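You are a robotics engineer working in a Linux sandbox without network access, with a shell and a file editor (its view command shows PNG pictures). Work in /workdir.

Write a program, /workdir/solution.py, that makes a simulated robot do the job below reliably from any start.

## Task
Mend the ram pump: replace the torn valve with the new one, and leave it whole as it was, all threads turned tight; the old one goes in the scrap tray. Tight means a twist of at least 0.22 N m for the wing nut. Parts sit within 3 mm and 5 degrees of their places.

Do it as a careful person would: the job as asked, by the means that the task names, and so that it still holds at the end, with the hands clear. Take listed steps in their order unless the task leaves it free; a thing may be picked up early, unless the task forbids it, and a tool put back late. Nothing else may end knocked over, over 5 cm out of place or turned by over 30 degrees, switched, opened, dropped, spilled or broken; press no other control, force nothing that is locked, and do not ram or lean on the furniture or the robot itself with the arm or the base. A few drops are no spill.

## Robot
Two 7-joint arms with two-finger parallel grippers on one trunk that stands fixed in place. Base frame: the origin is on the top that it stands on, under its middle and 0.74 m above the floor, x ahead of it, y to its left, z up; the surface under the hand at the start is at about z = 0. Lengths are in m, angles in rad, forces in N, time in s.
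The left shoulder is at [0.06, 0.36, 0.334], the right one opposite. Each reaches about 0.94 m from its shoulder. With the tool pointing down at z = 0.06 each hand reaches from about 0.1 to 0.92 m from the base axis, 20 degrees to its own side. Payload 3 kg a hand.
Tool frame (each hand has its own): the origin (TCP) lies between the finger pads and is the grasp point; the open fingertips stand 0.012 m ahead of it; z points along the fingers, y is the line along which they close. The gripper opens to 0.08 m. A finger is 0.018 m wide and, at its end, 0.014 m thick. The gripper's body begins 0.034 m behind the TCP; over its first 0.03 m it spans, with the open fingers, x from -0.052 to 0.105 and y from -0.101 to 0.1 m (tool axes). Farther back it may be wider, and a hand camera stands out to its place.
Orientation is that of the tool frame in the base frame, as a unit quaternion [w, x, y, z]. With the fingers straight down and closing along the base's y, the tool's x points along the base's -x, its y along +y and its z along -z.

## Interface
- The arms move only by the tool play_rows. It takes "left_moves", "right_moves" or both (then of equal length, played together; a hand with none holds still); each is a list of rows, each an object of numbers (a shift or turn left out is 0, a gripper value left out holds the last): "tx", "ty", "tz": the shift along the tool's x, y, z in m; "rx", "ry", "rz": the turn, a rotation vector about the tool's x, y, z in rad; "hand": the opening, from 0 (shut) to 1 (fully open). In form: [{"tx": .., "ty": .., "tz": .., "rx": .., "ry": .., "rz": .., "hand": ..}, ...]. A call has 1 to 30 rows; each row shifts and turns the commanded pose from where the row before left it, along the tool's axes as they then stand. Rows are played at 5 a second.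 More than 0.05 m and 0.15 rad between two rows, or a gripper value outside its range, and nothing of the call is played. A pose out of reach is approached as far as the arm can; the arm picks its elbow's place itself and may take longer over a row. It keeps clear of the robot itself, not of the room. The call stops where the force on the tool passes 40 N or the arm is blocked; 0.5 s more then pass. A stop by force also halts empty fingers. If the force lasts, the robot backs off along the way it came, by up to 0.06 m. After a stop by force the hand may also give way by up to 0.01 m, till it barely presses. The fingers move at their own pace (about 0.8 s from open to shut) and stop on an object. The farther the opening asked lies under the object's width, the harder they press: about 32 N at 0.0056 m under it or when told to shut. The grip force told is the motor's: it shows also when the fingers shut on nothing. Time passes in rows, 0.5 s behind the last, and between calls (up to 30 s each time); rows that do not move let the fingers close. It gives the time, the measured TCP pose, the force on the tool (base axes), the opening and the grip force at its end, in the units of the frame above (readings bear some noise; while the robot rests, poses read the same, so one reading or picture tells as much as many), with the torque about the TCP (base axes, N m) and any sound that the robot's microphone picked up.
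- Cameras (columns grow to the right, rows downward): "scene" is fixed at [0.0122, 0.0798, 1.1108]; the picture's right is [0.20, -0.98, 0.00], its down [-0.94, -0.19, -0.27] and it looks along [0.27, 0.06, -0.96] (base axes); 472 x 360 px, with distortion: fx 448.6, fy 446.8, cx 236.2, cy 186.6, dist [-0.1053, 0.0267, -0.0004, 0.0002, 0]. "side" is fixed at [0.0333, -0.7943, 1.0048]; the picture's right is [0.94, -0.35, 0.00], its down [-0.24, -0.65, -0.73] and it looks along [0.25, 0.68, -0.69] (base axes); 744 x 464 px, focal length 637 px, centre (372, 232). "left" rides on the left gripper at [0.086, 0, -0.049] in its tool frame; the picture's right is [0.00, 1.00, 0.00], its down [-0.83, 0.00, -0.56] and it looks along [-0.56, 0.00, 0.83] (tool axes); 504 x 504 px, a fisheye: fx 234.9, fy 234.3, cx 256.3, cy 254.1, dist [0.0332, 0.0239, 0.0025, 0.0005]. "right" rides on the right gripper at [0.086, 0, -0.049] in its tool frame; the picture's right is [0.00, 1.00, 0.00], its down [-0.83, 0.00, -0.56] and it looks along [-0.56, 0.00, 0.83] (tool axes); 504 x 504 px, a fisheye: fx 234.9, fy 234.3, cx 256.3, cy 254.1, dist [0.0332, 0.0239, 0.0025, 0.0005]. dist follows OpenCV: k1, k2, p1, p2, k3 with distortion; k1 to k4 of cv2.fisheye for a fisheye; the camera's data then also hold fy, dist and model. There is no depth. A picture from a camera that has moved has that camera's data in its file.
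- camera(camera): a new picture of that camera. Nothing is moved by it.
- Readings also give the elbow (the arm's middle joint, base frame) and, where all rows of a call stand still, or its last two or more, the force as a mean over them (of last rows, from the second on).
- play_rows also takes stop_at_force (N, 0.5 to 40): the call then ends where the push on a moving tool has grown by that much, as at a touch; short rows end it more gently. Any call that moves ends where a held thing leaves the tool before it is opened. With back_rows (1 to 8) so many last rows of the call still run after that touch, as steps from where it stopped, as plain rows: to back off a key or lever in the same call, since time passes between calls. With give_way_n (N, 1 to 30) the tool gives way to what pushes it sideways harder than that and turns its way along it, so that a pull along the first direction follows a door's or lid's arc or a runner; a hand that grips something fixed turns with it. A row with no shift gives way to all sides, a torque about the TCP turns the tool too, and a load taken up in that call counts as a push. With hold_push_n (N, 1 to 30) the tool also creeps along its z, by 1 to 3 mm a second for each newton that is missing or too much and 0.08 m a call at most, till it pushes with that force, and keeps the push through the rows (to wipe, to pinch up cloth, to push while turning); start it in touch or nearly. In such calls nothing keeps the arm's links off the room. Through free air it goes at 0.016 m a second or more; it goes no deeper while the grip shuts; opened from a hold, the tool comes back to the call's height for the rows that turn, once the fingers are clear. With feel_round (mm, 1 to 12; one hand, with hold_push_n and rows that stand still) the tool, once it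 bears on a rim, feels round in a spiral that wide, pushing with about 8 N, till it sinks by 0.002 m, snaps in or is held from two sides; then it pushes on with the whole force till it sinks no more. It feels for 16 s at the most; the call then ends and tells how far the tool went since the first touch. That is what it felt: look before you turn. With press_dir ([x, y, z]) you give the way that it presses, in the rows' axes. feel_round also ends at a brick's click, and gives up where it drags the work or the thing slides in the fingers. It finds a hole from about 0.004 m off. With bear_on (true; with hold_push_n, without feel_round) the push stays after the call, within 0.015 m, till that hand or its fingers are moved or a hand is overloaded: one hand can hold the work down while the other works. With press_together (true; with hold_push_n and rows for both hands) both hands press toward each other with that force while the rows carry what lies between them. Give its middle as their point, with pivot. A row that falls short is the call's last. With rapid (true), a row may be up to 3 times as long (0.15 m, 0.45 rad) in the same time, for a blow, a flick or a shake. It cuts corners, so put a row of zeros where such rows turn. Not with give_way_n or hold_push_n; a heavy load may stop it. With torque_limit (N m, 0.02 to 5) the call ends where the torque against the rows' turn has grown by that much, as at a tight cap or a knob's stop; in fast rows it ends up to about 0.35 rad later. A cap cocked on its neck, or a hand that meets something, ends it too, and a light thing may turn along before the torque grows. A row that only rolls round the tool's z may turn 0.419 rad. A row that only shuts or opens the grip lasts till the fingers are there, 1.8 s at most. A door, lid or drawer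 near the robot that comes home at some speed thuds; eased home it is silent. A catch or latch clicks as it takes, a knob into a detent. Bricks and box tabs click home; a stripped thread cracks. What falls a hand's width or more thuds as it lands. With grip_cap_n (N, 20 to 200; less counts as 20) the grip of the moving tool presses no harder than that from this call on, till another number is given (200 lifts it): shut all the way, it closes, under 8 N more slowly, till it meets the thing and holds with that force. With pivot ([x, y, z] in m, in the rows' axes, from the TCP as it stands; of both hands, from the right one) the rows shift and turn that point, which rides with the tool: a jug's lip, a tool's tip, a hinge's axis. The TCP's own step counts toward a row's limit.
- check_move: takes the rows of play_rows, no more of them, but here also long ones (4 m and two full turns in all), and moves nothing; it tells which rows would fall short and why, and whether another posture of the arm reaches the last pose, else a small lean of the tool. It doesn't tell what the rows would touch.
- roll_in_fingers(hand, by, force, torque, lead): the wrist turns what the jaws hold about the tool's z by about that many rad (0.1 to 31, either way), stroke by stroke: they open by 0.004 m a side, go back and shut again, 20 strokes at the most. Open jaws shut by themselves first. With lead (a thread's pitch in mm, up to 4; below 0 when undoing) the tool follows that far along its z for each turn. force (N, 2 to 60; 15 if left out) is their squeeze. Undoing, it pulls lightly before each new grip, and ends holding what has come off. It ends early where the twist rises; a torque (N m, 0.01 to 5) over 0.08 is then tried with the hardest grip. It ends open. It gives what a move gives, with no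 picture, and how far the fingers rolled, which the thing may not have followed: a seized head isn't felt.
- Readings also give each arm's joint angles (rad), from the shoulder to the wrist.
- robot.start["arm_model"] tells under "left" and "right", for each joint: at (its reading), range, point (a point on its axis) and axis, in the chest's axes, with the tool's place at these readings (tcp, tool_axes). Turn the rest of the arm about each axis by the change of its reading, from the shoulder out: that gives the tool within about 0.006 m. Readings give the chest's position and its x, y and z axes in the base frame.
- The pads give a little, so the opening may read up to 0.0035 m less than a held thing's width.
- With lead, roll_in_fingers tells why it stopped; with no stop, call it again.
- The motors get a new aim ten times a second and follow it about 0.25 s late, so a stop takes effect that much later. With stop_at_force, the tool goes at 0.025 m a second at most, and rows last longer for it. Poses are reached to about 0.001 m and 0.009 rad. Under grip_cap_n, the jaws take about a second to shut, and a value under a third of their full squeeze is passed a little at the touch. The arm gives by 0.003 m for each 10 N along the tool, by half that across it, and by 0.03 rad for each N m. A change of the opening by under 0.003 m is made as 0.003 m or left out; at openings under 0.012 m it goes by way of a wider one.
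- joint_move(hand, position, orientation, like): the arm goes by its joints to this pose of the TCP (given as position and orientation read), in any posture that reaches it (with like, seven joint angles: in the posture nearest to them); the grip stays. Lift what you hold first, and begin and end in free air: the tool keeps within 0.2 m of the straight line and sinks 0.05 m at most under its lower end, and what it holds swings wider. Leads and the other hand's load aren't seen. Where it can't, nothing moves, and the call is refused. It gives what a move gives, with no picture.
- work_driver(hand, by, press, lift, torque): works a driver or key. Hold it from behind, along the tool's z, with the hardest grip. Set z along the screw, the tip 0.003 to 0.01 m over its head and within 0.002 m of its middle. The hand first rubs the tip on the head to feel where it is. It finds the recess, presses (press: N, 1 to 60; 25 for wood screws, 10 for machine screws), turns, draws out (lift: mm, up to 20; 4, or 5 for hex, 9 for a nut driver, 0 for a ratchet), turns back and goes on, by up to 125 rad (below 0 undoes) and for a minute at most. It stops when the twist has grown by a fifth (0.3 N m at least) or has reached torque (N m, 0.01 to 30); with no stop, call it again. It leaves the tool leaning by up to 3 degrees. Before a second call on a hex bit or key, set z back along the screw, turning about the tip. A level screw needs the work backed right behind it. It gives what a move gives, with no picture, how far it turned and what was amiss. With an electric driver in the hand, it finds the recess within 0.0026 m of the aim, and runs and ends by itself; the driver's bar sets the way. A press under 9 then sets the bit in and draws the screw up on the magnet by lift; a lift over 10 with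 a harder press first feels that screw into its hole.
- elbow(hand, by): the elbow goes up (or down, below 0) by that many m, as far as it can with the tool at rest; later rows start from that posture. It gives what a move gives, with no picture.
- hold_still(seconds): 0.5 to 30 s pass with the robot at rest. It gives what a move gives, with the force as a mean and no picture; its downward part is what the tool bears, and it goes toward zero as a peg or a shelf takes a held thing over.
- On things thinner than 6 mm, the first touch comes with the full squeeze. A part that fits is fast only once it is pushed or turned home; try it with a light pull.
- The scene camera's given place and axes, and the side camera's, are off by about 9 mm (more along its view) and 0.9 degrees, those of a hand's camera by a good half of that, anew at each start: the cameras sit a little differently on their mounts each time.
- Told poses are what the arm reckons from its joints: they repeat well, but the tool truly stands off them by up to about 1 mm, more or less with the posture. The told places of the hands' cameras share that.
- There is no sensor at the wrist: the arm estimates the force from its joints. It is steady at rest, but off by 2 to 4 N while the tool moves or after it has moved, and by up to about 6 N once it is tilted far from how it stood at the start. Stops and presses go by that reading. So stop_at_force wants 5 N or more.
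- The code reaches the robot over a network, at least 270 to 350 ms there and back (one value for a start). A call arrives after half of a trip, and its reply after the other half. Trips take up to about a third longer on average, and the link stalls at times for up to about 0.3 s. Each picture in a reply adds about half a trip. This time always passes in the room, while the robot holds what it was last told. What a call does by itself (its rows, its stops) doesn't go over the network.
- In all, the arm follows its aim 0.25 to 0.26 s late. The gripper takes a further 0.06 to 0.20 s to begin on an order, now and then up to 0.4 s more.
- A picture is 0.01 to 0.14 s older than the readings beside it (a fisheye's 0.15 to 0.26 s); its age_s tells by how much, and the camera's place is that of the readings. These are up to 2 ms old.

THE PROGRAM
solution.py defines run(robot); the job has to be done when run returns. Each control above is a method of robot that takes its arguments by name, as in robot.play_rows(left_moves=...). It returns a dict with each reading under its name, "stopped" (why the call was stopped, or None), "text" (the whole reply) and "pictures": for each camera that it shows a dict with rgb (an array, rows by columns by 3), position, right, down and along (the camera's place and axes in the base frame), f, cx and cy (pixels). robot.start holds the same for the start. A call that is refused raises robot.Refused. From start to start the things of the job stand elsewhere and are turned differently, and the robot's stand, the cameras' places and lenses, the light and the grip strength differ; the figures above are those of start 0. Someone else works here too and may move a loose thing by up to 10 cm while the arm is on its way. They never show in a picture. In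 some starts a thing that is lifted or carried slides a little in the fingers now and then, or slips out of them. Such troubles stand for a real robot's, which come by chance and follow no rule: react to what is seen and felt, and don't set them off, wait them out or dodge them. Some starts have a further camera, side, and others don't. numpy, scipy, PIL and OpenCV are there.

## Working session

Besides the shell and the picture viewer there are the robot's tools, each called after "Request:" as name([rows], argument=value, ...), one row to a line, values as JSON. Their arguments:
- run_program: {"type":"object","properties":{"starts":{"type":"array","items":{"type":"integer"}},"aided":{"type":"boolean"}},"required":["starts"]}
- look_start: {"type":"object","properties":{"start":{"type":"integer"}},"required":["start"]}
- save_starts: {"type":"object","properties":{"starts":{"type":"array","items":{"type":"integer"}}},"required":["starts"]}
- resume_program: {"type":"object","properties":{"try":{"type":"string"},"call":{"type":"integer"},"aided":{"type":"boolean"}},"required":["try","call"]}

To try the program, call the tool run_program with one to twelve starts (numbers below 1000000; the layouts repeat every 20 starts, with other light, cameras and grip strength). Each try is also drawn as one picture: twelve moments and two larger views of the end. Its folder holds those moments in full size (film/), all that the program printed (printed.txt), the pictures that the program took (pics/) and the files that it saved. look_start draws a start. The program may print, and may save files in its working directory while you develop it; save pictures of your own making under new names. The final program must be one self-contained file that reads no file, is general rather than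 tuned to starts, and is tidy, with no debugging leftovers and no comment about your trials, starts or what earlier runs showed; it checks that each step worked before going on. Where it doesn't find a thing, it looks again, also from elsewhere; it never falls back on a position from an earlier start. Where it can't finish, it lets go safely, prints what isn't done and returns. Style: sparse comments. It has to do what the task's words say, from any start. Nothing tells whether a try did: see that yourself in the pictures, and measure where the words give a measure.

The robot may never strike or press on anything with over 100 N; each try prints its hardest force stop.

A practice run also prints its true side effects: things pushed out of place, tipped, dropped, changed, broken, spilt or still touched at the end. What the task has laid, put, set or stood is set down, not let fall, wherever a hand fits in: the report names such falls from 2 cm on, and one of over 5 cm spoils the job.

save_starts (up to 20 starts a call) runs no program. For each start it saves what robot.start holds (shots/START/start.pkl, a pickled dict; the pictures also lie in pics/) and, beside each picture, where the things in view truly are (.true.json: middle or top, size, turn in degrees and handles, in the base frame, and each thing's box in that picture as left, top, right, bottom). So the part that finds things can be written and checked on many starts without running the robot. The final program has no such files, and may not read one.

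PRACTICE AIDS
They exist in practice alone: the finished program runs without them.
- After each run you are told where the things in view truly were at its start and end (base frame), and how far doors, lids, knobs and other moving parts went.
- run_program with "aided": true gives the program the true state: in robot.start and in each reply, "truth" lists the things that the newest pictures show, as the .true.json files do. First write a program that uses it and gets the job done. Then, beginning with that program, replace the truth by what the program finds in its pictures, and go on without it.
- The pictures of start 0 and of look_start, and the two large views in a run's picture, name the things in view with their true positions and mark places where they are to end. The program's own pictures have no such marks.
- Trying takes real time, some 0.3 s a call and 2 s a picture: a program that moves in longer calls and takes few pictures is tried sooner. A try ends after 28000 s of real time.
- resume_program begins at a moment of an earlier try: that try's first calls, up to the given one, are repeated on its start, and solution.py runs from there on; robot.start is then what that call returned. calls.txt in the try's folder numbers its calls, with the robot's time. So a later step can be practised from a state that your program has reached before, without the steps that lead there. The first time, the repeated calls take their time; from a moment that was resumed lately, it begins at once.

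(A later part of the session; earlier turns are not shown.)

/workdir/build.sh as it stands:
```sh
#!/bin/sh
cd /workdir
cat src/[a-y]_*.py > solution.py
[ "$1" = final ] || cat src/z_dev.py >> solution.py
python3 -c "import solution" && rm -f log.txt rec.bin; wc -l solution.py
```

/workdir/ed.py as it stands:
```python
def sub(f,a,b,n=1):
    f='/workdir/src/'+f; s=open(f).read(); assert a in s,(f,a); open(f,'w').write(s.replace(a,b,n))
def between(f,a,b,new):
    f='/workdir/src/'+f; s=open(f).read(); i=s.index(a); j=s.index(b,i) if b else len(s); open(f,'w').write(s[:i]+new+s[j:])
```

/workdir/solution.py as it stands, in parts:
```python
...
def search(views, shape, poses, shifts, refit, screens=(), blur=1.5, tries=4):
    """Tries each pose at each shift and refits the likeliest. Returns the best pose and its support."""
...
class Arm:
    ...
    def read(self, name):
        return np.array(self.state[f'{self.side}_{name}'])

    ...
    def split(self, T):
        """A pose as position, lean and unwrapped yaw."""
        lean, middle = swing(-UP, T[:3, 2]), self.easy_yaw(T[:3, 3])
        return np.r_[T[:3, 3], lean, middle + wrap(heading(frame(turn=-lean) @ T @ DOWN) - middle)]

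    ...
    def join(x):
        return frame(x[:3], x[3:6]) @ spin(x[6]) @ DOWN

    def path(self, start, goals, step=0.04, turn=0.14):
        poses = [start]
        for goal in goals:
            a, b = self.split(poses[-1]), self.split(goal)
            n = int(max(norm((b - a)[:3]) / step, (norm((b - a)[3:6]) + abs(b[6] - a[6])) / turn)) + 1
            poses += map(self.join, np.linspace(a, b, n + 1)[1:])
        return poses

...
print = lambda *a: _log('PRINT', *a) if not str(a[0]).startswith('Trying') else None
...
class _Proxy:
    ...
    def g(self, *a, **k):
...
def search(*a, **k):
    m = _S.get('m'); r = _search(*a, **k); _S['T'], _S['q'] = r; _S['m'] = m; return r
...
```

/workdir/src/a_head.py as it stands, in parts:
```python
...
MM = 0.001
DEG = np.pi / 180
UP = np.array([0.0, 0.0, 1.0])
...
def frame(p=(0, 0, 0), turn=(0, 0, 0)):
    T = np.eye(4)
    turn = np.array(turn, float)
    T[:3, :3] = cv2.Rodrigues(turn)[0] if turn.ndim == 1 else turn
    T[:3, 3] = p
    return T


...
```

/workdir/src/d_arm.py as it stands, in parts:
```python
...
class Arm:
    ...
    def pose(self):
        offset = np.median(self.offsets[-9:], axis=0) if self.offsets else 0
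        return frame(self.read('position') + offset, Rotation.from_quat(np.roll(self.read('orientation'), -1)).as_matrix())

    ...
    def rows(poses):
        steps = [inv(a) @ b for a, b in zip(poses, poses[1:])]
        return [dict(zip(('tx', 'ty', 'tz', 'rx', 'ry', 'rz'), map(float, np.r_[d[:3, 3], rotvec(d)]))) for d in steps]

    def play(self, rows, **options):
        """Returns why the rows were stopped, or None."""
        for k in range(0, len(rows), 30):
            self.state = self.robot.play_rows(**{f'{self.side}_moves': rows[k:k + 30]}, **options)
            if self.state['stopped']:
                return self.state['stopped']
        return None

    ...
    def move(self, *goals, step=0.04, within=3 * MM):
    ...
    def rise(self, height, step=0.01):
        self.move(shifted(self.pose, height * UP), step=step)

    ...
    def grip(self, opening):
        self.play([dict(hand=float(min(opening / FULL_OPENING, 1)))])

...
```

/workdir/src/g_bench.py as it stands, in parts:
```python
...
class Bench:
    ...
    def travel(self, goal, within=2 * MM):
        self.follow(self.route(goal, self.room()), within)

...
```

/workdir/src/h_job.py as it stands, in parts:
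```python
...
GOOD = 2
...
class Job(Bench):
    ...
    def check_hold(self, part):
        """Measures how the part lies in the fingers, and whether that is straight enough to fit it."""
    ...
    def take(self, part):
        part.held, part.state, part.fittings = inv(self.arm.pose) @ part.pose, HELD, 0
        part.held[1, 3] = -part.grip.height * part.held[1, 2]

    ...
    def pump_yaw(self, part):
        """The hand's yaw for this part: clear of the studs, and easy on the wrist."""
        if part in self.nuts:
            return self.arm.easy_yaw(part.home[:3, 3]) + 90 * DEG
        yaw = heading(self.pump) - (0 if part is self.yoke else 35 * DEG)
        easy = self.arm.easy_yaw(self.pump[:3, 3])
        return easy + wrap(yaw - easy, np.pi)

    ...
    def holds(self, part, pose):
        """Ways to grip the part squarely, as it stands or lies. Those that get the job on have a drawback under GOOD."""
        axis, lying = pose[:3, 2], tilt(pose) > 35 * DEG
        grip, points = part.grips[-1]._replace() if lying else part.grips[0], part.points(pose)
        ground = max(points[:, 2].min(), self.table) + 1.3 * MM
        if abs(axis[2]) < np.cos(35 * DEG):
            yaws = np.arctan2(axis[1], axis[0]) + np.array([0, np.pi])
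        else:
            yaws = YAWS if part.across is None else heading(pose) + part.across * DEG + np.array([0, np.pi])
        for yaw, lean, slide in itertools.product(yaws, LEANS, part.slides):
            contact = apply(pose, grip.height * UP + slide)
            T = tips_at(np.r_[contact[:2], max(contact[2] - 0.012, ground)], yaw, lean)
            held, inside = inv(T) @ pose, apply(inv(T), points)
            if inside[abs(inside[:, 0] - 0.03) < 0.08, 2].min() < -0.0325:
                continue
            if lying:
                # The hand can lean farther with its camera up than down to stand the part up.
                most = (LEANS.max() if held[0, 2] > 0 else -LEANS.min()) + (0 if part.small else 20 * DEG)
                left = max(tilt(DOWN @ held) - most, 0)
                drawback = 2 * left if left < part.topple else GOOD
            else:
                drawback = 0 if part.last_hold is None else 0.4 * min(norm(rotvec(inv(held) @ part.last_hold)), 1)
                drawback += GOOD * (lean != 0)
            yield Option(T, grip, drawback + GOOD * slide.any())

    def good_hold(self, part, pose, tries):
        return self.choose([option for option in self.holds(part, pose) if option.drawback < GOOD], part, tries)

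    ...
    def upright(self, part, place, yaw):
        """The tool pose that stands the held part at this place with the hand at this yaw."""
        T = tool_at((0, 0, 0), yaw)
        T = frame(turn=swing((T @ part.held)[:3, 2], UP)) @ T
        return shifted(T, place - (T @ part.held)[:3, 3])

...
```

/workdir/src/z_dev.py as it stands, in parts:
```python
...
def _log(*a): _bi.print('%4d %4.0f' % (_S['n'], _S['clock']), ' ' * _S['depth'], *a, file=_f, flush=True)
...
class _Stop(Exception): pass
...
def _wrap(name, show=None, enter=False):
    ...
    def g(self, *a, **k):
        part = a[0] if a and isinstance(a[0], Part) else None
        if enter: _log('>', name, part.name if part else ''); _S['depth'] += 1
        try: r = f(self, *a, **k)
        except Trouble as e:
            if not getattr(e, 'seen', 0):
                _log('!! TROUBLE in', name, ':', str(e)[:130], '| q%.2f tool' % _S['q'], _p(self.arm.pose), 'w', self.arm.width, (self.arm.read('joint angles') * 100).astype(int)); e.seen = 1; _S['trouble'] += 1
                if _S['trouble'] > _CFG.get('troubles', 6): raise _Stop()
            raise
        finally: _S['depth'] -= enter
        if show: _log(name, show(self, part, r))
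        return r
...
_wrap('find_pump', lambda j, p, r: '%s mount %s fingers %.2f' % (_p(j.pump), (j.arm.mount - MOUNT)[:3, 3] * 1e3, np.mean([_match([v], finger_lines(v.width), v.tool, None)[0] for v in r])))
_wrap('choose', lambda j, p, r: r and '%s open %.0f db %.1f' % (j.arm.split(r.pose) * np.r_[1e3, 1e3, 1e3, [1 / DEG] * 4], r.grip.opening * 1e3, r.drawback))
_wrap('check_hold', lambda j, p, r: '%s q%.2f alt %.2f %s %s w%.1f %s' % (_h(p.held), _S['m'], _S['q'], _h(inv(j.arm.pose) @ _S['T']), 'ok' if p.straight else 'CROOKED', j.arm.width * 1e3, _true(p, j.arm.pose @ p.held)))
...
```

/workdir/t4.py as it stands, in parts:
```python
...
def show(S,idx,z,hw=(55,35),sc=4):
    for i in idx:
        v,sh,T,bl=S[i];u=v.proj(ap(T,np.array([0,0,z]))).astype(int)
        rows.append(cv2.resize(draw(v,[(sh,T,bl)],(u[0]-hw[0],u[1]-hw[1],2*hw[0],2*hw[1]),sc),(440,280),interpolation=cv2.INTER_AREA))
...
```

```bash
cd /workdir && sed -n '/^ 691 /,/^10[3-9][0-9] /p' runs/035_start141/log.txt | grep -v "  J \[\|stop_at_force': 6.*w 0.0[0-9]* $" | cut -c1-190
```

```text
 691  995   locate True q0.60 at (223.8 -52.6 13.3 y-166 t123.8) TRUE-est [-0.7  0.1 -0.4] tilt 123/124
 691  995  hunt (223.8 -52.6 13.3 y-166 t123.8) astray TRUE-est [-0.7  0.1 -0.4] tilt 123/124
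 691  995  > pick_up wing nut
 691  995   choose None
 692  995   choose [222.4 -43.9  13.6   0.   -0.    0.    0. ] open 37 db 3.2
 698 1014   confirm wing nut q0.57 TRUE-est [-1.   0.6 -0.4] tilt 123/124
 701 1017   confirm wing nut q0.59 TRUE-est [-1.2  0.6 -0.4] tilt 123/124
 702 1022   . {'stop_at_force': 8} z14.4 F [-0.1, 0.3, 0.0] Mz 0.1 w 0.0371 
 707 1027   close_on w14.8 g31 F[0.1 0.2 1.1]
 710 1030   check_hold held(-1.9 -5.7 0.8 lean 161.4 54.1) q0.20 alt 0.25 held(-11.4 -5.6 2.7 lean 160.4 54.3) CROOKED w14.8 TRUE-est [0.5 1.9 1.3] tilt 106/124
 710 1030  > fit wing nut
 710 1030   > park wing nut
 711 1030    choose [314.8 370.2  19.1  14.2   5.   -0.  109.3] open 56 db 1.2
 714 1030    choose [311.5 375.3  19.1   8.5 -12.4   0.   34.3] open 56 db 1.2
 717 1030    choose [313.1 374.3  19.1  11.4  -9.8   0.   49.3] open 56 db 1.2
 719 1030    choose None
 719 1030    choose None
 719 1030    choose None
 719 1030    choose None
 720 1030    choose [310.2 375.2  19.1   5.  -14.2   0.   19.3] open 56 db 1.2
 723 1030    choose [311.5 375.3  18.2  12.8 -20.3   0.   32.2] open 56 db 1.1
 726 1030    choose [ 543.5 -345.3   19.7  -29.3   43.     0.    34.3] open 56 db 0.9
 727 1030    choose [ 537.  -353.1   22.1   52.    -0.     0.   -90. ] open 37 db 9.7
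 733 1048    check_hold held(-1.9 -5.7 0.8 lean 161.4 54.1) q0.17 alt 0.21 held(-10.5 -5.7 19.6 lean 115.0 54.2) CROOKED w14.4 TRUE-est [ 1.  -1.5 -0.5] tilt 93/101
 735 1054    . {'stop_at_force': 6} z21.8 F [0.8, 1.0, -1.4] Mz 0.18 w 0.0144 stopped in row 7 TOUCH
 737 1057   park None
 737 1057  > hunt wing nut
 753 1076   locate True q0.63 at (537.7 -342.1 13.1 y97 t124.6) TRUE-est [-0.3 -1.  -0.2] tilt 123/125
 753 1076  hunt (537.7 -342.1 13.1 y97 t124.6) astray TRUE-est [-0.3 -1.  -0.2] tilt 123/125
 753 1076  > pick_up wing nut
 753 1076   choose None
 754 1076   choose [ 549.9 -340.6   13.4    0.    -0.     0.     7.2] open 56 db 2.0
 760 1090   confirm wing nut q0.55 TRUE-est [-0.3 -0.5 -0.2] tilt 123/125
 763 1094   confirm wing nut q0.61 TRUE-est [-0.5 -0.4 -0.2] tilt 123/125
 764 1098   . {'stop_at_force': 8} z13.3 F [0.7, 0.9, 1.6] Mz -0.02 w 0.0563 
 769 1104   close_on w39.1 g30 F[0.8 1.5 0.7]
 772 1107   check_hold held(14.0 0.0 -1.0 lean -121.2 0.1) q0.66 alt 0.70 held(13.7 0.3 -1.0 lean -121.2 0.2) CROOKED w39.1 TRUE-est [ 1.3  0.5 -1.8] tilt 123/121
 772 1107  > fit wing nut
 772 1107   > park wing nut
 772 1107    choose None
 772 1107    choose None
 772 1107    choose None
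 772 1107    choose None
 772 1107    choose None
 772 1107    choose None
 772 1107    choose None
 772 1107    choose None
 773 1107    choose [ 464.8 -417.    16.4  -23.2    6.2    0.  -104.9] open 56 db 1.1
 774 1107    choose [ 464.7 -417.6   14.    14.5   -3.9    0.    75. ] open 56 db 10.1
 780 1117    check_hold held(14.0 0.0 -1.0 lean -121.4 0.1) q0.75 alt 0.77 held(13.9 -0.0 -1.6 lean -122.5 0.4) CROOKED w39.1 TRUE-est [ 0.3  1.7 -0.9] tilt 108/106
 782 1123    . {'stop_at_force': 6} z15.2 F [-0.1, 1.0, 1.8] Mz 0.04 w 0.0391 stopped in row 7 TOUCH
 784 1126   park None
 784 1126  > hunt wing nut
 800 1146   locate True q0.63 at (462.1 -424.9 13.4 y166 t124.2) TRUE-est [-0.2 -0.5 -0.5] tilt 123/124
 800 1146  hunt (462.1 -424.9 13.4 y166 t124.2) astray TRUE-est [-0.2 -0.5 -0.5] tilt 123/124
 800 1146  > pick_up wing nut
 800 1146   choose None
 801 1146   choose [ 465.1 -412.8   13.6    0.    -0.     0.    76. ] open 56 db 2.0
 807 1163   confirm wing nut q0.60 TRUE-est [-0.2 -0.1 -0.5] tilt 123/124
 810 1166   confirm wing nut q0.67 TRUE-est [-0.4 -0.2 -0.5] tilt 123/124
 811 1171   . {'stop_at_force': 8} z14.4 F [0.0, 1.8, 0.6] Mz -0.02 w 0.0562 
 816 1177   close_on w39.1 g31 F[-0.3  1.9  0.7]
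 819 1180   check_hold held(12.2 -0.0 -0.5 lean -124.1 0.1) q0.76 alt 0.79 held(15.1 0.3 -2.5 lean -123.8 -0.2) CROOKED w39.1 TRUE-est [-0.8 -0.3 -0.1] tilt 123/124
 819 1180  > fit wing nut
 819 1180   > park wing nut
 819 1180    choose None
 819 1180    choose None
 819 1180    choose None
 819 1180    choose None
 819 1180    choose None
 819 1180    choose None
 820 1180    choose [ 468.  -420.2   15.9  -13.5   50.2    0.    15.1] open 56 db 1.2
 821 1180    choose [ 465.9 -420.8   14.2    3.9  -14.5    0.    15. ] open 56 db 10.4
 827 1189    check_hold held(13.7 0.1 -1.7 lean -125.9 -0.2) q0.68 alt 0.72 held(13.7 -0.2 -1.8 lean -125.9 -0.3) CROOKED w39.1 TRUE-est [1.5 0.8 0.2] tilt 108/111
 829 1194    . {'stop_at_force': 6} z14.7 F [-0.6, 2.1, 0.4] Mz -0.17 w 0.0391 stopped in row 7 TOUCH
 831 1197   park None
 831 1197  > hunt wing nut
 847 1217   locate True q0.63 at (458.3 -422.2 12.8 y105 t124.5) TRUE-est [ 0.3 -1.1  0.2] tilt 123/125
 847 1217  hunt (458.3 -422.2 12.8 y105 t124.5) astray TRUE-est [ 0.3 -1.1  0.2] tilt 123/125
 849 1232  !! UNWIND [ 42 -56  12 228   6 141  51] None
 849 1232  > pick_up wing nut
 849 1232   choose None
 850 1232   choose [ 470.2 -419.    13.4    0.    -0.     0.    15.1] open 56 db 2.0
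 856 1241   confirm wing nut q0.56 TRUE-est [-0.3 -0.4  0.2] tilt 123/125
 859 1244   confirm wing nut q0.62 TRUE-est [-0.4 -0.2  0.2] tilt 123/125
 860 1249   . {'stop_at_force': 8} z14.6 F [1.0, 2.5, -0.1] Mz 0.0 w 0.0562 
 864 1254   close_on w39.1 g31 F[1.1 1.  1.4]
 867 1257   check_hold held(15.5 0.1 -1.9 lean -121.8 0.1) q0.63 alt 0.71 held(15.6 0.1 -2.0 lean -121.7 0.1) CROOKED w39.1 TRUE-est [ 2.3  0.3 -1.9] tilt 123/122
 867 1257  > fit wing nut
 867 1257   > park wing nut
 867 1257    choose None
 867 1257    choose None
 867 1257    choose None
 867 1257    choose None
 867 1257    choose None
 867 1257    choose None
 867 1257    choose None
 867 1257    choose None
 867 1257    choose None
 867 1257    choose None
 867 1257    choose None
 867 1257    choose None
 867 1257    choose None
 868 1257    choose [ 468.  -419.8   16.8    6.2   23.2   -0.   165.1] open 56 db 1.1
 869 1257    choose [ 469.1 -420.2   14.    -3.9  -14.5    0.   -15. ] open 56 db 10.1
 875 1265    check_hold held(15.4 0.0 -1.9 lean -121.8 0.1) q0.72 alt 0.73 held(15.0 -0.2 -1.4 lean -122.2 0.3) CROOKED w39.1 TRUE-est [ 2.1 -0.2 -1.5] tilt 108/107
 877 1271    . {'stop_at_force': 6} z15.4 F [0.1, 1.0, 1.0] Mz 0.01 w 0.0391 stopped in row 7 TOUCH
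 879 1274   park None
 879 1274  > hunt wing nut
 895 1293   locate True q0.64 at (460.7 -416.2 12.8 y75 t125.0) TRUE-est [-0.1 -0.7  0.2] tilt 123/125
 895 1293  hunt (460.7 -416.2 12.8 y75 t125.0) astray TRUE-est [-0.1 -0.7  0.2] tilt 123/125
 897 1306  !! UNWIND [ 42 -56  12 228   6 141  51] None
 897 1306  > pick_up wing nut
 897 1306   choose None
 898 1306   choose [ 472.7 -419.2   13.4   -0.    -0.     0.   -14.3] open 56 db 2.0
 904 1315   confirm wing nut q0.59 TRUE-est [-0.7  0.1  0.2] tilt 123/125
 907 1318   confirm wing nut q0.62 TRUE-est [-0.9  0.4  0.2] tilt 123/125
 908 1322   . {'stop_at_force': 8} z13.7 F [-0.2, 1.9, 0.9] Mz 0.1 w 0.0562 
 913 1328   close_on w39.1 g30 F[0.5 2.5 0.3]
 916 1332   check_hold held(15.4 -0.0 -1.3 lean -123.2 0.5) q0.64 alt 0.71 held(15.5 0.4 -1.4 lean -123.2 0.5) CROOKED w39.1 TRUE-est [ 1.9 -0.4 -2.4] tilt 122/123
 916 1332  > fit wing nut
 916 1332   > park wing nut
 916 1332    choose None
 916 1332    choose None
 916 1332    choose None
 916 1332    choose None
 916 1332    choose None
 916 1332    choose None
 916 1332    choose None
 916 1332    choose None
 916 1332    choose None
 917 1332    choose [ 464.8 -416.9   16.   -23.2    6.     0.  -104.5] open 56 db 1.1
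 918 1332    choose [ 465.2 -416.    14.    14.5   -3.9    0.    75. ] open 56 db 10.3
 924 1341    check_hold held(13.4 -0.1 0.1 lean -123.2 1.2) q0.74 alt 0.77 held(13.4 0.1 -0.1 lean -122.9 1.2) CROOKED w39.1 TRUE-est [0.3 1.3 0.2] tilt 107/108
 926 1346    . {'stop_at_force': 6} z15.6 F [1.3, 0.9, 2.2] Mz 0.16 w 0.0391 stopped in row 6 TOUCH
 928 1349   park None
 928 1349  > hunt wing nut
 944 1368   locate True q0.63 at (463.0 -424.3 13.3 y166 t124.3) TRUE-est [-0.  -0.1 -0.4] tilt 123/124
 944 1368  hunt (463.0 -424.3 13.3 y166 t124.3) astray TRUE-est [-0.  -0.1 -0.4] tilt 123/124
 946 1382  !! UNWIND [ 42 -56  12 228   6 141  51] None
 946 1382  > pick_up wing nut
 946 1382   choose None
 947 1382   choose [ 465.9 -412.3   15.4   14.6   -3.5    0.    76.4] open 56 db 2.0
 953 1391   confirm wing nut q0.68 TRUE-est [-0.7 -0.6 -0.4] tilt 123/124
 956 1394   confirm wing nut q0.75 TRUE-est [-0.8 -1.  -0.4] tilt 123/124
 957 1398   . {'stop_at_force': 8} z15.3 F [1.0, -0.3, 2.0] Mz 0.15 w 0.0562 
 962 1404   close_on w39.1 g30 F[-0.1  0.6  0.3]
 965 1408   check_hold held(15.9 0.2 -3.5 lean -137.5 0.1) q0.67 alt 0.74 held(15.9 0.2 -3.3 lean -137.4 0.1) CROOKED w39.1 TRUE-est [ 0.1  2.4 -1.5] tilt 122/122
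 965 1408  > fit wing nut
 965 1408   > park wing nut
 965 1408    choose None
 965 1408    choose None
 965 1408    choose None
 965 1408    choose None
 965 1408    choose None
 965 1408    choose None
 965 1408    choose None
 965 1408    choose None
 965 1408    choose None
 965 1408    choose None
 965 1408    choose None
 965 1408    choose None
 965 1408    choose None
 965 1408    choose None
 965 1408    choose None
 965 1408    choose None
 965 1408    choose None
 965 1408    choose None
 965 1408    choose None
 965 1408    choose None
 965 1408    choose None
 965 1408    choose None
 965 1408    choose None
 965 1408    choose None
 965 1408    choose None
 965 1408    choose None
 965 1408    choose None
 965 1408    choose None
 965 1408    choose None
 965 1408    choose None
 965 1408    choose None
 965 1408    choose None
 965 1408    choose None
 965 1408    choose None
 965 1408    choose None
 965 1408    choose None
 965 1408    choose None
 965 1408    choose None
 965 1408    choose None
 965 1408    choose None
 965 1408    choose None
 965 1408    choose None
 965 1408    choose None
 965 1408    choose None
 965 1408    choose None
 965 1408    choose None
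 965 1408    choose None
 965 1408    choose None
 965 1408    choose None
 965 1408    choose None
 965 1408    choose None
 965 1408    choose None
 965 1408    choose None
 965 1408    choose None
 965 1408    choose None
 965 1408    choose None
 965 1408    choose None
 965 1408    choose None
 965 1408    choose None
 965 1408    choose None
 965 1408    choose None
 965 1408    choose None
 965 1408    choose None
 965 1408    choose None
 965 1408    choose None
 965 1408    choose None
 965 1408    choose None
 965 1408    choose None
 965 1408    choose None
 965 1408    choose None
 965 1408    choose None
 965 1408    choose None
 965 1408    choose None
 965 1408    choose None
 965 1408    choose None
 965 1408    choose None
 965 1408    choose None
 965 1408    choose None
 965 1408    choose None
 965 1408    choose None
 965 1408    choose None
 965 1408    choose None
 965 1408    choose None
 965 1408    choose None
 965 1408    choose None
 965 1408    choose None
 965 1408    choose None
 965 1408    choose None
 965 1408    choose None
 965 1408    choose None
 965 1408    choose None
 965 1408    choose None
 965 1408    choose None
 965 1408    choose None
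 965 1408    choose None
 965 1408    choose None
 965 1408    choose None
 965 1408    choose None
 965 1408    choose None
 965 1408    choose None
 965 1408    choose None
 965 1408    choose None
 965 1408    choose None
 965 1408    choose None
 965 1408    choose None
 965 1408    choose None
 965 1408    choose None
 965 1408    choose None
 965 1408    choose None
 965 1408    choose None
 965 1408    choose None
 965 1408    choose None
 965 1408    choose None
 965 1408    choose None
 965 1408    choose None
 965 1408    choose None
 965 1408    choose None
 965 1408    choose None
 965 1408    choose None
 965 1408    choose None
 965 1408    choose None
 966 1408    choose [ 539.5 -338.3   14.    14.5    3.9   -0.   105. ] open 56 db 11.6
 969 1414    . {} z49.3 F [0.0, 1.0, 0.9] Mz 0.04 w 0.0079 stopped in row 6 (right hand): the held thing left the tool
 969 1414    !! TROUBLE in park : a move was stopped: stopped in row 6 (right hand): the held thing left the tool; the commanded pose is now the measured one | q0.74 tool (523.1 -359.8 49.3 
 969 1414  > recover 
 971 1417  > hunt wing nut
 987 1436   locate True q0.63 at (515.6 -387.5 7.7 y173 t91.4) TRUE-est [-0.7  0.1  0.5] tilt 90/91
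 987 1436  hunt (515.6 -387.5 7.7 y173 t91.4) astray TRUE-est [-0.7  0.1  0.5] tilt 90/91
 987 1436  > pick_up wing nut
 988 1436   choose [ 517.2 -372.6   15.3  -14.9    1.6    0.   -96.1] open 56 db 0.9
 994 1449   confirm wing nut q0.52 TRUE-est [-0.2  0.5  0.5] tilt 90/91
 997 1452   confirm wing nut q0.55 TRUE-est [-0.6  1.5  0.5] tilt 90/91
 998 1457   . {'stop_at_force': 8} z15.8 F [0.9, 1.9, 2.3] Mz 0.07 w 0.056 
1003 1463   close_on w37.6 g31 F[-1.4  2.5  1.7]
1006 1466   check_hold held(-10.3 0.1 9.7 lean 74.6 -0.2) q0.63 alt 0.68 held(-10.0 -0.1 10.0 lean 74.4 -0.1) CROOKED w37.6 TRUE-est [-1.  -0.6 -1. ] tilt 90/90
1006 1466  > fit wing nut
1006 1466   > park wing nut
1007 1466    choose [ 543.9 -349.2   15.1    0.     0.    -0.   152.9] open 56 db 0.4
1008 1466    choose [ 544.8 -350.2   17.4   36.8   36.8   -0.   -45. ] open 56 db 2.7
1014 1476    check_hold held(-10.2 0.2 9.7 lean 74.5 -0.2) q0.68 alt 0.68 held(-8.6 0.5 9.2 lean 73.3 -0.1) CROOKED w37.6 TRUE-est [-0.9  0.2 -1.2] tilt 22/22
1016 1482    . {'stop_at_force': 6} z19.1 F [5.3, 3.0, 1.8] Mz 0.5 w 0.0376 stopped in row 7 TOUCH
1020 1485    confirm wing nut q0.72 TRUE-est [-0.4 -0.8  0.4] tilt 0/0
1020 1485   park (544.4 -349.2 0.1 y-116 t0.0)
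1020 1485  > pick_up wing nut
1021 1485   choose [ 544.4 -349.2   15.1   -0.    -0.     0.   -25.7] open 56 db 0.4
1027 1493   confirm wing nut q0.58 TRUE-est [ 0.1 -0.8  0.4] tilt 0/0
1030 1496   confirm wing nut q0.63 TRUE-est [-0.  -0.5  0.4] tilt 0/0
```

```bash
cd /workdir && python3 - <<'EOF'
from ed import *
sub('h_job.py',"drawback = 2 * left if left < part.topple else GOOD\n","drawback = 2 * left if left < part.topple else GOOD + 2 * max(left - part.rests[0, 0] + 15 * DEG, 0)\n")
sub('z_dev.py',"_wrap('choose', lambda j, p, r: r and","_wrap('choose', lambda j, p, r: (r or '') and")
sub('z_dev.py',"        if show: _log(name, show(self, part, r))","        if show and (name != 'choose' or r): _log(name, show(self, part, r))")
EOF
sed -n '/^ 668 /,/^ 89[0-9] /p' runs/035_start131/log.txt | grep -v "  J \[\|choose None\|confirm\|locate" | cut -c1-180
```

```text
 668  953  hunt (582.7 -215.0 16.5 y-165 t120.0) astray TRUE-est [-0.2  0.8  0.9] tilt 120/120
 668  953  > pick_up new valve
 669  953   choose [ 584.3 -214.2   18.1  -10.6   21.5    0.   206.2] open 54 db 1.5
 679  969   . {'stop_at_force': 8} z18.7 F [3.1, 0.7, -2.7] Mz 0.08 w 0.0538 
 682  972   close_on w23.5 g28 F[ 2.3 -0.2 -2.1]
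 685  976   check_hold held(-1.0 0.0 1.8 lean 95.8 -0.2) q0.29 alt 0.37 held(-9.2 0.1 7.5 lean 94.7 -0.4) CROOKED w23.4 TRUE-est [0.8 0.5 1.8] tilt 119/120
 685  976  > fit new valve
 685  976   > park new valve
 686  976    choose [ 410.7 -255.    18.6    0.    -0.     0.    45. ] open 36 db 0.4
 687  976    choose [ 411.2 -255.    15.6    0.    42.    -0.     0. ] open 54 db 6.0
 694  990    check_hold held(-1.0 0.0 1.8 lean 95.8 -0.2) q0.31 alt 0.33 held(-8.6 0.2 6.2 lean 97.7 -0.1) CROOKED w23.4 TRUE-est [0.1 0.3 1.8] tilt 53/54
 695  993    . {'stop_at_force': 6} z20.0 F [4.0, -0.3, -2.5] Mz -0.04 w 0.0234 
 696  995    . {'stop_at_force': 6} z14.8 F [2.4, 0.7, -2.3] Mz 0.15 w 0.0234 stopped in row 8 TOUCH
 700  999   park (416.6 -255.8 -0.9 y-171 t0.0)
 700  999  > pick_up new valve
 701  999   choose [ 416.6 -255.8   18.6    0.    -0.     0.    60. ] open 36 db 0.4
 711 1015   . {'stop_at_force': 8} z19.6 F [1.7, 1.6, -2.0] Mz -0.07 w 0.0364 
 716 1021   close_on w13.4 g6 F[ 0.1  0.4 -1.3]
 717 1022   . {} z32.7 F [1.3, 1.4, -1.0] Mz -0.16 w 0.0134 stopped in row 3 (right hand): the held thing left the tool
 717 1022   !! TROUBLE in pick_up : a move was stopped: stopped in row 3 (right hand): the held thing left the tool; the commanded pose is now the measured one | q0.81 tool (416.7 
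 717 1022  > recover 
 718 1024   . {'stop_at_force': 15} z62.5 F [2.9, 0.4, -1.2] Mz -0.23 w 0.0136 
 720 1025   check_hold held(-1.8 -0.1 33.1 lean 1.1 0.1) q0.09 alt 0.71 held(-1.6 0.1 33.8 lean 1.0 0.1) CROOKED w13.6 TRUE-est [-0.3 -0.8  0.7] tilt 0/1
 720 1025  > fit new valve
 720 1025   > park new valve
 721 1025    choose [ 405.  -255.    18.6    0.    -0.     0.    30. ] open 36 db 0.4
 722 1025    choose [ 404.2 -255.8   32.3   -0.7    0.8    0.    45. ] open 36 db 0.3
 728 1032    check_hold held(-1.7 -0.1 33.1 lean 1.1 0.1) q0.71 alt 0.71 held(-2.0 0.1 33.3 lean 1.0 0.1) CROOKED w13.6 TRUE-est [-0.8 -1.   0.4] tilt 2/0
 729 1035    . {'stop_at_force': 6} z35.8 F [3.5, -0.2, -1.5] Mz -0.01 w 0.0136 
 730 1037    . {'stop_at_force': 6} z31.1 F [2.1, 0.3, -2.0] Mz -0.07 w 0.0136 stopped in row 8 TOUCH
 734 1041   park (405.2 -255.3 -0.9 y174 t0.0)
 734 1041  > pick_up new valve
 735 1041   choose [ 405.2 -255.3   18.6    0.    -0.     0.    45. ] open 36 db 0.0
 745 1054   . {'stop_at_force': 8} z19.3 F [0.5, -0.3, -0.9] Mz 0.08 w 0.0356 
 747 1056   close_on w13.4 g6 F[ 0.9 -1.6 -0.2]
 748 1057   . {} z23.7 F [0.8, 0.5, -1.8] Mz 0.0 w 0.0143 stopped in row 2 (right hand): the held thing left the tool
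 748 1057   !! TROUBLE in pick_up : a move was stopped: stopped in row 2 (right hand): the held thing left the tool; the commanded pose is now the measured one | q0.80 tool (405.3 
 748 1057  > recover 
 749 1060   . {'stop_at_force': 15} z53.4 F [1.9, -1.0, -1.6] Mz -0.06 w 0.0123 stopped in row 8 (right hand): the held thing left the tool
 751 1063  > hunt new valve
 767 1082  hunt (403.2 -254.0 -0.9 y-0 t0.0) astray TRUE-est [ 0.8 -0.   1. ] tilt 0/0
 768 1082  choose [ 403.2 -254.    18.6    0.    -0.     0.    75. ] open 36 db 0.4
 768 1082  > pick_up new valve
 769 1082   choose [ 403.2 -254.    18.6    0.     0.    -0.   120. ] open 36 db 0.4
 779 1098   . {'stop_at_force': 8} z18.1 F [2.0, 0.5, -1.2] Mz -0.13 w 0.0363 
 784 1104   close_on w13.7 g8 F[ 2.2  0.1 -1.9]
 785 1105   . {} z26.8 F [2.2, 0.2, -2.3] Mz -0.24 w 0.0164 stopped in row 2 (right hand): the held thing left the tool
 785 1105   !! TROUBLE in pick_up : a move was stopped: stopped in row 2 (right hand): the held thing left the tool; the commanded pose is now the measured one | q0.79 tool (402.9 
 785 1105  > recover 
 787 1108  > hunt new valve
 803 1126  hunt (403.2 -253.6 -0.9 y0 t0.0) astray TRUE-est [0.8 0.6 1. ] tilt 0/0
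 804 1126  choose [ 403.2 -253.6   18.6    0.    -0.     0.    15. ] open 36 db 0.4
 804 1126  > pick_up new valve
 805 1126   choose [ 403.2 -253.6   18.6    0.    -0.     0.    45. ] open 36 db 0.4
 805 1126   > drag new valve
 806 1126    choose [ 403.2 -253.6   32.9    0.    -0.     0.    75. ] open 0 db -0.6
 810 1140    . {'stop_at_force': 6} z32.6 F [1.5, -1.2, 1.5] Mz -0.07 w 0.0097 stopped in row 14 (right hand): the force on the tool passed its limit at 40 N (the readings are from
 811 1141    . {'hold_push_n': 7, 'press_dir': [np.float64(-0.0012153539042493338), np.float64(0.0015897710048994582), np.float64(0.9999979977695154)]} z33.1 F [2.8, -1.1, 1.4] Mz 
 813 1145  > hunt new valve
 858 1206  hunt (403.5 -253.7 -0.9 y-0 t0.0) astray TRUE-est [0.5 0.7 1. ] tilt 0/0
 859 1206  choose [ 403.5 -253.7   18.6    0.     0.    -0.   105. ] open 36 db 0.4
 861 1214  !! UNWIND [ 42 -56  12 228   6 141  51] None
 861 1214  > pick_up new valve
 862 1214   choose [ 403.5 -253.7   18.6    0.    -0.     0.     0. ] open 36 db 0.4
 872 1230   . {'stop_at_force': 8} z19.1 F [1.0, -0.4, -0.4] Mz -0.13 w 0.0357 
 877 1236   close_on w13.6 g4 F[ 2.9 -0.4 -1. ]
 880 1239   check_hold held(-1.6 -0.1 19.2 lean -0.3 0.1) q0.56 alt 0.57 held(-1.1 0.1 18.4 lean 1.7 0.3) ok w13.6 TRUE-est [-1.   0.5  1. ] tilt 0/0
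 880 1239  > fit new valve
 888 1253   check_hold held(-0.6 -0.1 19.2 lean -0.3 0.1) q0.65 alt 0.66 held(-3.5 -0.3 20.9 lean -0.7 0.1) ok w13.6 TRUE-est [-0.2 -0.6  0.1] tilt 0/0
 893 1262   . {'stop_at_force': 7} z88.7 F [1.4, -0.8, 0.7] Mz -0.21 w 0.0155 stopped in row 20 TOUCH
```

```bash
cd /workdir && for r in 148 140; do sed -n '/> pick_up new valve/,/> pick_up air dome/p' runs/035_start$r/log.txt | grep -v "  J \[\|choose\|confirm\|locate" | cut -c1-170; echo; done; sed -n '/^ 52[0-9] /,/^ 53[0-9] .*hunt/p' runs/035_start142/log.txt | cut -c1-170 | head -12
```

```text
 460  686  > pick_up new valve
 471  707   . {'stop_at_force': 8} z19.4 F [-0.1, -0.9, 0.7] Mz 0.15 w 0.0354 
 476  713   close_on w13.2 g6 F[-1.2  1.1 -0.2]
 477  714   . {} z19.4 F [-0.8, 0.1, 0.0] Mz 0.08 w 0.0101 stopped in row 1 (right hand): the held thing left the tool
 477  714   !! TROUBLE in pick_up : a move was stopped: stopped in row 1 (right hand): the held thing left the tool; the commanded pose is now the measured one | q0.82 to
 477  714  > recover 
 478  716   . {'stop_at_force': 15} z48.8 F [-0.6, 0.1, -0.2] Mz -0.02 w 0.0101 
 480  717   check_hold held(0.2 -0.2 19.1 lean 0.3 0.1) q0.71 alt 0.70 held(0.7 -0.1 18.8 lean 0.5 0.3) ok w10.1 TRUE-est [-1.1 -0.8 -0.3] tilt 0/0
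 480  717  > fit new valve
 489  728   check_hold held(0.3 -0.0 19.1 lean 0.3 0.1) q0.67 alt 0.67 held(0.9 -0.0 18.8 lean 0.5 0.1) ok w10.1 TRUE-est [-0.8 -0.2 -0.2] tilt 0/0
 494  735   . {'stop_at_force': 7} z112.4 F [0.2, -0.1, -0.7] Mz 0.11 w 0.0141 stopped in row 6 TOUCH
 495  743   . {'hold_push_n': 8, 'feel_round': 3} z88.9 F [0.3, -1.0, 1.7] Mz 0.12 w 0.0154 the right tool went since the first touch: [-0.0005, 0.0013, -0.0005] | stoppe
 497  744   check_hold held(-0.2 -0.0 19.1 lean 0.4 0.1) q0.63 alt 0.63 held(1.2 -0.1 18.2 lean -0.8 0.3) ok w15.4 TRUE-est [-0.5 -1.   0.5] tilt 0/0
 497  744   lower_home off home [ 0.2  2.  -0.3] F[ 0.1 -0.8  1.1]
 501  748  > pick_up air dome

 443  656  > pick_up new valve
 455  679   . {'stop_at_force': 8} z21.6 F [0.7, -0.4, 1.2] Mz -0.06 w 0.036 
 460  684   close_on w12.0 g40 F[ 1.4 -0.9  0.9]
 461  685   . {} z21.5 F [1.0, -1.1, 1.7] Mz -0.03 w 0.0104 stopped in row 1 (right hand): the held thing left the tool
 461  685   !! TROUBLE in pick_up : a move was stopped: stopped in row 1 (right hand): the held thing left the tool; the commanded pose is now the measured one | q0.76 to
 461  685  > recover 
 462  687   . {'stop_at_force': 15} z51.0 F [0.4, -0.5, 1.0] Mz -0.19 w 0.0104 
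 464  688   check_hold held(4.7 -0.1 21.3 lean -15.0 -0.1) q0.61 alt 0.65 held(4.2 0.2 20.8 lean -12.2 -0.2) CROOKED w10.4 TRUE-est [-1.3 -1.2  0.8] tilt 0/0
 464  688  > fit new valve
 464  688   > park new valve
 472  701    check_hold held(4.7 -0.0 21.3 lean -14.9 -0.1) q0.64 alt 0.67 held(5.0 -0.4 20.6 lean -12.4 -0.1) CROOKED w10.4 TRUE-est [ 1.2 -1.2  0.7] tilt 0/0
 473  704    . {'stop_at_force': 6} z24.3 F [0.3, -0.5, 0.8] Mz 0.08 w 0.0104 
 474  706    . {'stop_at_force': 6} z21.7 F [0.7, -0.6, 1.2] Mz 0.07 w 0.0104 stopped in row 6 TOUCH
 478  710   park (389.8 -316.3 -0.4 y60 t0.0)
 478  710  > pick_up new valve
 489  724   . {'stop_at_force': 8} z19.0 F [0.4, 0.3, 0.3] Mz 0.09 w 0.0362 
 494  730   close_on w12.2 g14 F[-0.3 -0.3  0.4]
 495  731   . {} z19.7 F [0.0, -0.1, 0.3] Mz -0.13 w 0.013 stopped in row 1 (right hand): the held thing left the tool
 495  731   !! TROUBLE in pick_up : a move was stopped: stopped in row 1 (right hand): the held thing left the tool; the commanded pose is now the measured one | q0.79 to
 495  731  > recover 
 497  734  > hunt new valve
 513  753  hunt (390.3 -317.2 -0.4 y-0 t0.0) astray TRUE-est [0.7 0.2 0.5] tilt 0/0
 514  753  > pick_up new valve
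 525  772   . {'stop_at_force': 8} z18.5 F [0.0, -0.2, -0.3] Mz -0.01 w 0.0356 
 530  778   . {} z19.7 F [-0.5, -1.2, -0.6] Mz -0.11 w 0.0104 stopped in row 1 (right hand): the held thing left the tool
 530  778   close_on w10.4 g27 F[-0.5 -1.2 -0.6]
 531  778   . {} z22.7 F [-0.2, -1.3, -0.4] Mz -0.12 w 0.0104 stopped in row 1 (right hand): the held thing left the tool
 531  778   !! TROUBLE in pick_up : a move was stopped: stopped in row 1 (right hand): the held thing left the tool; the commanded pose is now the measured one | q0.80 to
 531  778  > recover 
 532  781   . {'stop_at_force': 15} z52.1 F [0.5, 0.5, -0.1] Mz -0.19 w 0.0104 
 534  782   check_hold held(-1.0 0.1 19.8 lean -0.2 -0.2) q0.63 alt 0.65 held(-0.2 0.2 19.0 lean -0.5 -0.2) ok w10.4 TRUE-est [-0.6 -1.   1.1] tilt 1/0
 534  782  > fit new valve
 541  794   check_hold held(-1.1 0.3 19.8 lean -0.2 -0.2) q0.66 alt 0.65 held(-0.2 0.3 18.8 lean 0.4 -0.1) ok w10.4 TRUE-est [-0.3 -1.6  1.7] tilt 1/0
 546  802   . {'stop_at_force': 7} z113.2 F [0.5, -0.7, 0.2] Mz 0.06 w 0.0104 stopped in row 7 TOUCH
 547  808   . {'hold_push_n': 8, 'feel_round': 3} z89.1 F [1.2, -0.4, 0.0] Mz -0.02 w 0.0152 the right tool went since the first touch: [0.0007, 0.001, -0.024] | stopped 
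 549  809   check_hold held(-1.0 0.2 19.8 lean -0.1 -0.2) q0.59 alt 0.59 held(-0.6 0.1 18.3 lean 3.9 -0.2) ok w15.2 TRUE-est [-0.3 -1.7  1.1] tilt 0/0
 549  809   lower_home off home [ 0.8  0.7 -0.6] F[ 1.  -0.4 -0.3]
 553  813  > pick_up air dome

 522  751   confirm new valve q0.83 TRUE-est [ 0.7 -0.9  0.2] tilt 0/0
 525  754   confirm new valve q0.81 TRUE-est [ 0.7 -0.8  0.2] tilt 0/0
 526  758   . {'stop_at_force': 8} z19.7 F [0.2, -0.1, 1.3] Mz -0.21 w 0.0362 
 530  763   close_on w13.0 g18 F[-0.4  1.  -0.4]
 531  763   . {} z20.8 F [0.2, 1.0, 0.6] Mz -0.08 w 0.013 stopped in row 1 (right hand): the held thing left the tool
 531  763   !! TROUBLE in pick_up : a move was stopped: stopped in row 1 (right hand): the held thing left the tool; the commanded pose is now the measured one | q0.81 to
 531  763  > recover 
 533  766  J [ 112   14   12  284  -13   14 -149]
 533  766  > hunt new valve
```

```bash
cd /workdir && python3 - <<'EOF'
import glob,re,os,collections
res=collections.defaultdict(list)
for d in sorted(glob.glob('runs/0*')):
    if not os.path.exists(d+'/log.txt') or not os.path.exists(d+'/solution.py'): continue
    s=open(d+'/solution.py').read(); m=re.search(r'arm\.grip\((.*soft.*)\)',s); key=m.group(1)[:40] if m else '?'
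    L=open(d+'/log.txt').read().split('\n'); cur=None
    for i,l in enumerate(L):
        if '> pick_up' in l or '> take_off' in l: cur=l
        if 'close_on w' in l and cur and 'new valve' in cur:
            w=re.search(r'w([\d.]+) g(\d+)',l); nxt=L[i+1]; w2=re.search(r' w ?([\d.]+)',nxt)
            res[key].append('%s:%s/%s%s'%(d[5:8]+'_'+d[14:],w.group(1),w.group(2),'!'+w2.group(1)[-3:] if 'left the tool' in nxt else ''))
for k,v in res.items(): print(k,' '.join(v))
EOF
```

```text
span - 3 * MM if part.soft and proper el 022_1:13.1/6 022_3:13.4/5 022_3:13.2/7 022_4:13.5/5 022_4:13.5/7 022_4:13.1/7 022_4:13.5/5 022_4:13.1/7 022_4:13.5/6 022_4:12.9/7 022_4:13.5/6 022_4:13.7/5 022_4:13.1/6 022_4:13.1/7 022_4:13.5/5 022_4:13.1/6 022_4:13.3/6 022_4:13.3/5 022_4:13.7/5 022_4:12.5/3 022_4:13.5/5 022_4:13.5/4 022_4:13.3/6 022_4:13.5/6 022_4:12.7/6 022_4:13.1/5 022_4:13.5/5 022_4:13.1/7 022_4:13.3/6 022_4:13.5/6 022_4:13.5/4 022_4:12.9/6 022_4:13.3/6 022_4:13.5/5 022_4:13.1/8!135 022_4:13.5/5 022_4:13.7/5 022_4:13.1/5 022_4:13.5/4 022_4:12.7/7!129 022_4:13.5/6 022_4:12.9/6 022_4:13.3/5 022_4:13.7/6 022_4:12.9/7 022_4:13.1/6 022_4:13.3/5 022_4:13.7/5 022_4:12.2/38 022_4:13.5/5 022_4:13.7/5!217 022_4:13.5/6 022_4:13.5/8 022_4:13.3/7 022_4:12.9/6 022_4:12.9/7 022_4:12.9/6 022_4:13.5/6 022_4:13.7/5 022_4:13.5/8 022_4:13.7/6 022_4:12.9/6 022_4:13.5/6 022_4:13.5/8 022_4:13.5/6 022_4:13.7/5 022_4:13.1/7 022_4:13.3/6 022_4:12.9/7 022_4:13.1/6 022_4:13.5/4 022_4:13.1/6 022_4:12.9/6 022_4:13.1/6 022_4:13.5/5 022_4:13.5/4 022_4:13.3/6 022_4:13.5/6 022_4:13.7/6 022_4:13.5/5!131 022_4:13.5/5 022_4:13.5/5 022_4:13.5/5!012 022_4:13.5/7 022_4:13.3/7 022_4:13.5/7 022_4:13.3/7 022_4:12.9/6 022_4:12.9/6 022_4:13.5/8 022_4:13.1/10!127 023_4:13.3/6 023_4:16.1/22 026_120:13.4/7 026_120:13.4/6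 026_121:13.4/4 026_122:13.2/6 026_124:13.3/5 026_124:13.0/7 026_124:13.5/6 026_125:13.6/9 026_125:12.4/11!102 026_126:12.2/29!101 026_126:10.7/23 026_128:10.0/38 026_129:13.6/5 026_129:13.9/5 026_131:12.5/10!102 026_131:13.2/8!102 026_131:13.2/5
span - 2.6 * MM if part.soft and proper  035_129:14.3/3 035_129:13.6/5 035_130:14.3/5 035_131:13.4/4 035_131:13.4/4 035_131:23.7/28 035_131:23.5/28 035_131:13.4/6!134 035_131:13.4/6!143 035_131:13.7/8!164 035_131:13.6/4 035_140:12.0/40!104 035_140:12.2/14!013 035_140:10.4/27!104 035_141:13.5/6!223 035_141:13.5/4 035_142:13.0/18!013 035_142:13.0/3 035_144:14.0/4 035_144:14.3/4 035_145:13.6/5 035_145:14.0/5 035_145:14.0/4 035_145:14.0/4 035_145:14.0/7 035_145:14.0/4 035_145:13.6/4 035_145:13.6/3 035_146:13.9/5 035_146:14.3/5 035_147:14.3/5 035_147:14.3/5 035_148:13.2/6!101 037_143:13.6/4 037_143:13.9/5
```

```bash
cd /workdir && cat > then.py <<'EOF'
arm=self.arm; part=self.fresh
option=self.good_hold(part,part.pose,20); part.grip=option.grip; arm.grip(.036)
self.travel(option.pose @ frame((0, 0, -0.05))); T=option.pose; arm.move(T,step=.01,within=.0004)
for under in (2.6,2.2,1.8,1.4,1.0):
    line=[]
    for k in range(5):
        arm.grip(.0152-under*MM); a=(arm.width*1e3,arm.read('grip_force'))
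        s=arm.play([{}]*4); b=(arm.width*1e3,arm.read('grip_force'))
        s2=arm.play([dict(tz=-.004)]*3+[{}]*5+[dict(tz=.004)]*3); c=(arm.width*1e3,arm.read('grip_force'))
        line.append('%.1f/%.0f %.1f/%.0f%s %.1f/%.0f%s |'%(*a,*b,'!' if s else '',*c,'!' if s2 else ''))
        arm.grip(.0205); arm.move(T,step=.01,within=.0004)
    _log('RES',under,*line)
raise _Stop()
EOF
echo '{"state":"/workdir/runs/035_start140/state_478.pkl","then":"/workdir/then.py"}' > cfg.json; ./build.sh; ls runs/035_start140/state_47*
```

```text
1637 solution.py
runs/035_start140/state_478.pkl
```

Request:
resume_program(try="035_start140", call=478, aided=true)

```text
start 140: the program ran to its end; ended at 971 s after 181 calls; force stops 1, the hardest at 40 N; side effects: none; picture: runs/038_start140/film.png
truly, at the start (base frame, m): new valve middle [0.263, 0.118, 0.011], turned -72.0 degrees; air dome middle [0.37, 0.12, 0.132], turned -90.0 degrees; yoke bar middle [0.37, 0.12, 0.187], turned -90.0 degrees; wing nut middle [0.37, 0.175, 0.202], turned -90.0 degrees; wing nut middle [0.37, 0.065, 0.202], turned -90.0 degrees; ram scrap top [0.316, -0.123, 0.004], turned -68.0 degrees; leaflet middle [0.551, 0.419, 0.133], turned -79.0 degrees; tin oiler middle [0.5, -0.08, 0.088], turned -86.0 degrees
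truly, at the end (base frame, m): new valve middle [0.391, -0.312, 0.011], turned -15.0 degrees; air dome middle [0.18, -0.03, 0.062], turned -25.0 degrees; yoke bar middle [0.631, -0.27, 0.005], turned -120.0 degrees; wing nut middle [0.181, 0.12, 0.011], turned -150.0 degrees; wing nut middle [0.465, -0.24, 0.011], turned 150.0 degrees; torn valve middle [0.317, -0.122, 0.015], turned -70.0 degrees; ram scrap top [0.316, -0.123, 0.004], turned -68.0 degrees; scrap tray middle [0.316, -0.123, 0.014], turned -68.0 degrees; tin oiler middle [0.5, -0.08, 0.088], turned -86.0 degrees
```

```bash
cd /workdir && grep "RES\|Error\|Trace" runs/038_start140/log.txt
```

```text
 517  759  RES 2.6 11.8/14 13.0/0! 10.0/41! | 12.6/15 12.6/1! 12.4/0! | 11.6/36 13.0/0! 13.0/0! | 13.2/1 10.0/40! 13.6/2 | 10.8/41 14.0/4! 13.0/0! |
 553  812  RES 2.2 10.4/31 10.2/31 10.2/31 | 10.2/32 13.6/2 22.6/0! | 11.2/6 14.0/6 14.0/6 | 13.0/1 12.6/0! 14.0/5 | 13.6/5 13.6/3 14.0/6 |
 590  867  RES 1.8 13.2/5 13.2/5 13.6/6 | 13.2/5 13.2/5 13.2/4 | 14.4/5 14.0/4 14.2/5 | 14.4/6 14.0/4 13.8/3 | 13.6/6 13.2/4! 13.2/4 |
 621  914  RES 1.4 14.0/3 14.0/4 14.0/2! | 14.0/1 14.0/0! 13.6/5! | 14.2/1 9.8/41! 14.2/3 | 14.4/3 14.4/4 14.4/3 | 13.8/5 13.4/5! 13.4/4 |
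 659  971  RES 1.0 13.4/5 13.2/5 13.2/4 | 14.4/1 15.0/2 9.6/41! | 14.0/0 15.2/5 15.2/5 | 10.8/23 14.8/5 14.6/4 | 14.4/0 15.2/5 15.2/5 |
```

```bash
cd /workdir && cat > then.py <<'EOF'
arm=self.arm; part=self.fresh
option=self.good_hold(part,part.pose,20); part.grip=option.grip; arm.grip(.036)
self.travel(option.pose @ frame((0, 0, -0.05))); T=option.pose; arm.move(T,step=.01,within=.0004)
arm.grip(0); _log('RES shut',arm.width,arm.read('grip_force'),arm.play([{}]*4),arm.width); self.take(part); arm.rise(.025,step=.005); self.check_hold(part)
place=part.home[:3,3]
def goal(h): return self.upright(part, place + h * UP, self.pump_yaw(part)) @ aim
def short(): return (arm.pose[2, 3] - goal(0)[2, 3])*1e3
def st(s): return '%.1f w%.1f %s |'%(short(),arm.width*1e3,'' if not s else '40N' if '40 N' in s else 'left' if 'left' in s else 't')
aim=np.eye(4); self.travel(goal(part.lead+.012),within=.0005)
for off in ((-1,0),(0,0),(-2,0),(-1,1),(-1,-1),(1,0),(-3,0),(-1,2),(-1,0)):
    aim=frame((off[0]*MM,off[1]*MM,0)); self.check_hold(part); arm.move(goal(part.lead+.003),within=.00025)
    line=[st(arm.play(arm.rows(arm.path(arm.pose,[goal(-.006)],1.5*MM)),stop_at_force=7))]
    if short()>1.5: line.append(st(arm.play(arm.rows(arm.path(arm.pose,[goal(-.004)],1.5*MM)),stop_at_force=12)))
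    if short()>1.5: line.append(st(arm.play([{}]*5,hold_push_n=8,feel_round=3)))
    line.append('up '+st(arm.play(arm.rows(arm.path(arm.pose,[goal(part.lead+.012)],5*MM)))))
    arm.play(arm.rows(arm.path(arm.pose,[goal(part.lead+.012)],5*MM)))
    _log('RES',off,*line)
raise _Stop()
EOF
./build.sh
```

```text
1637 solution.py
```

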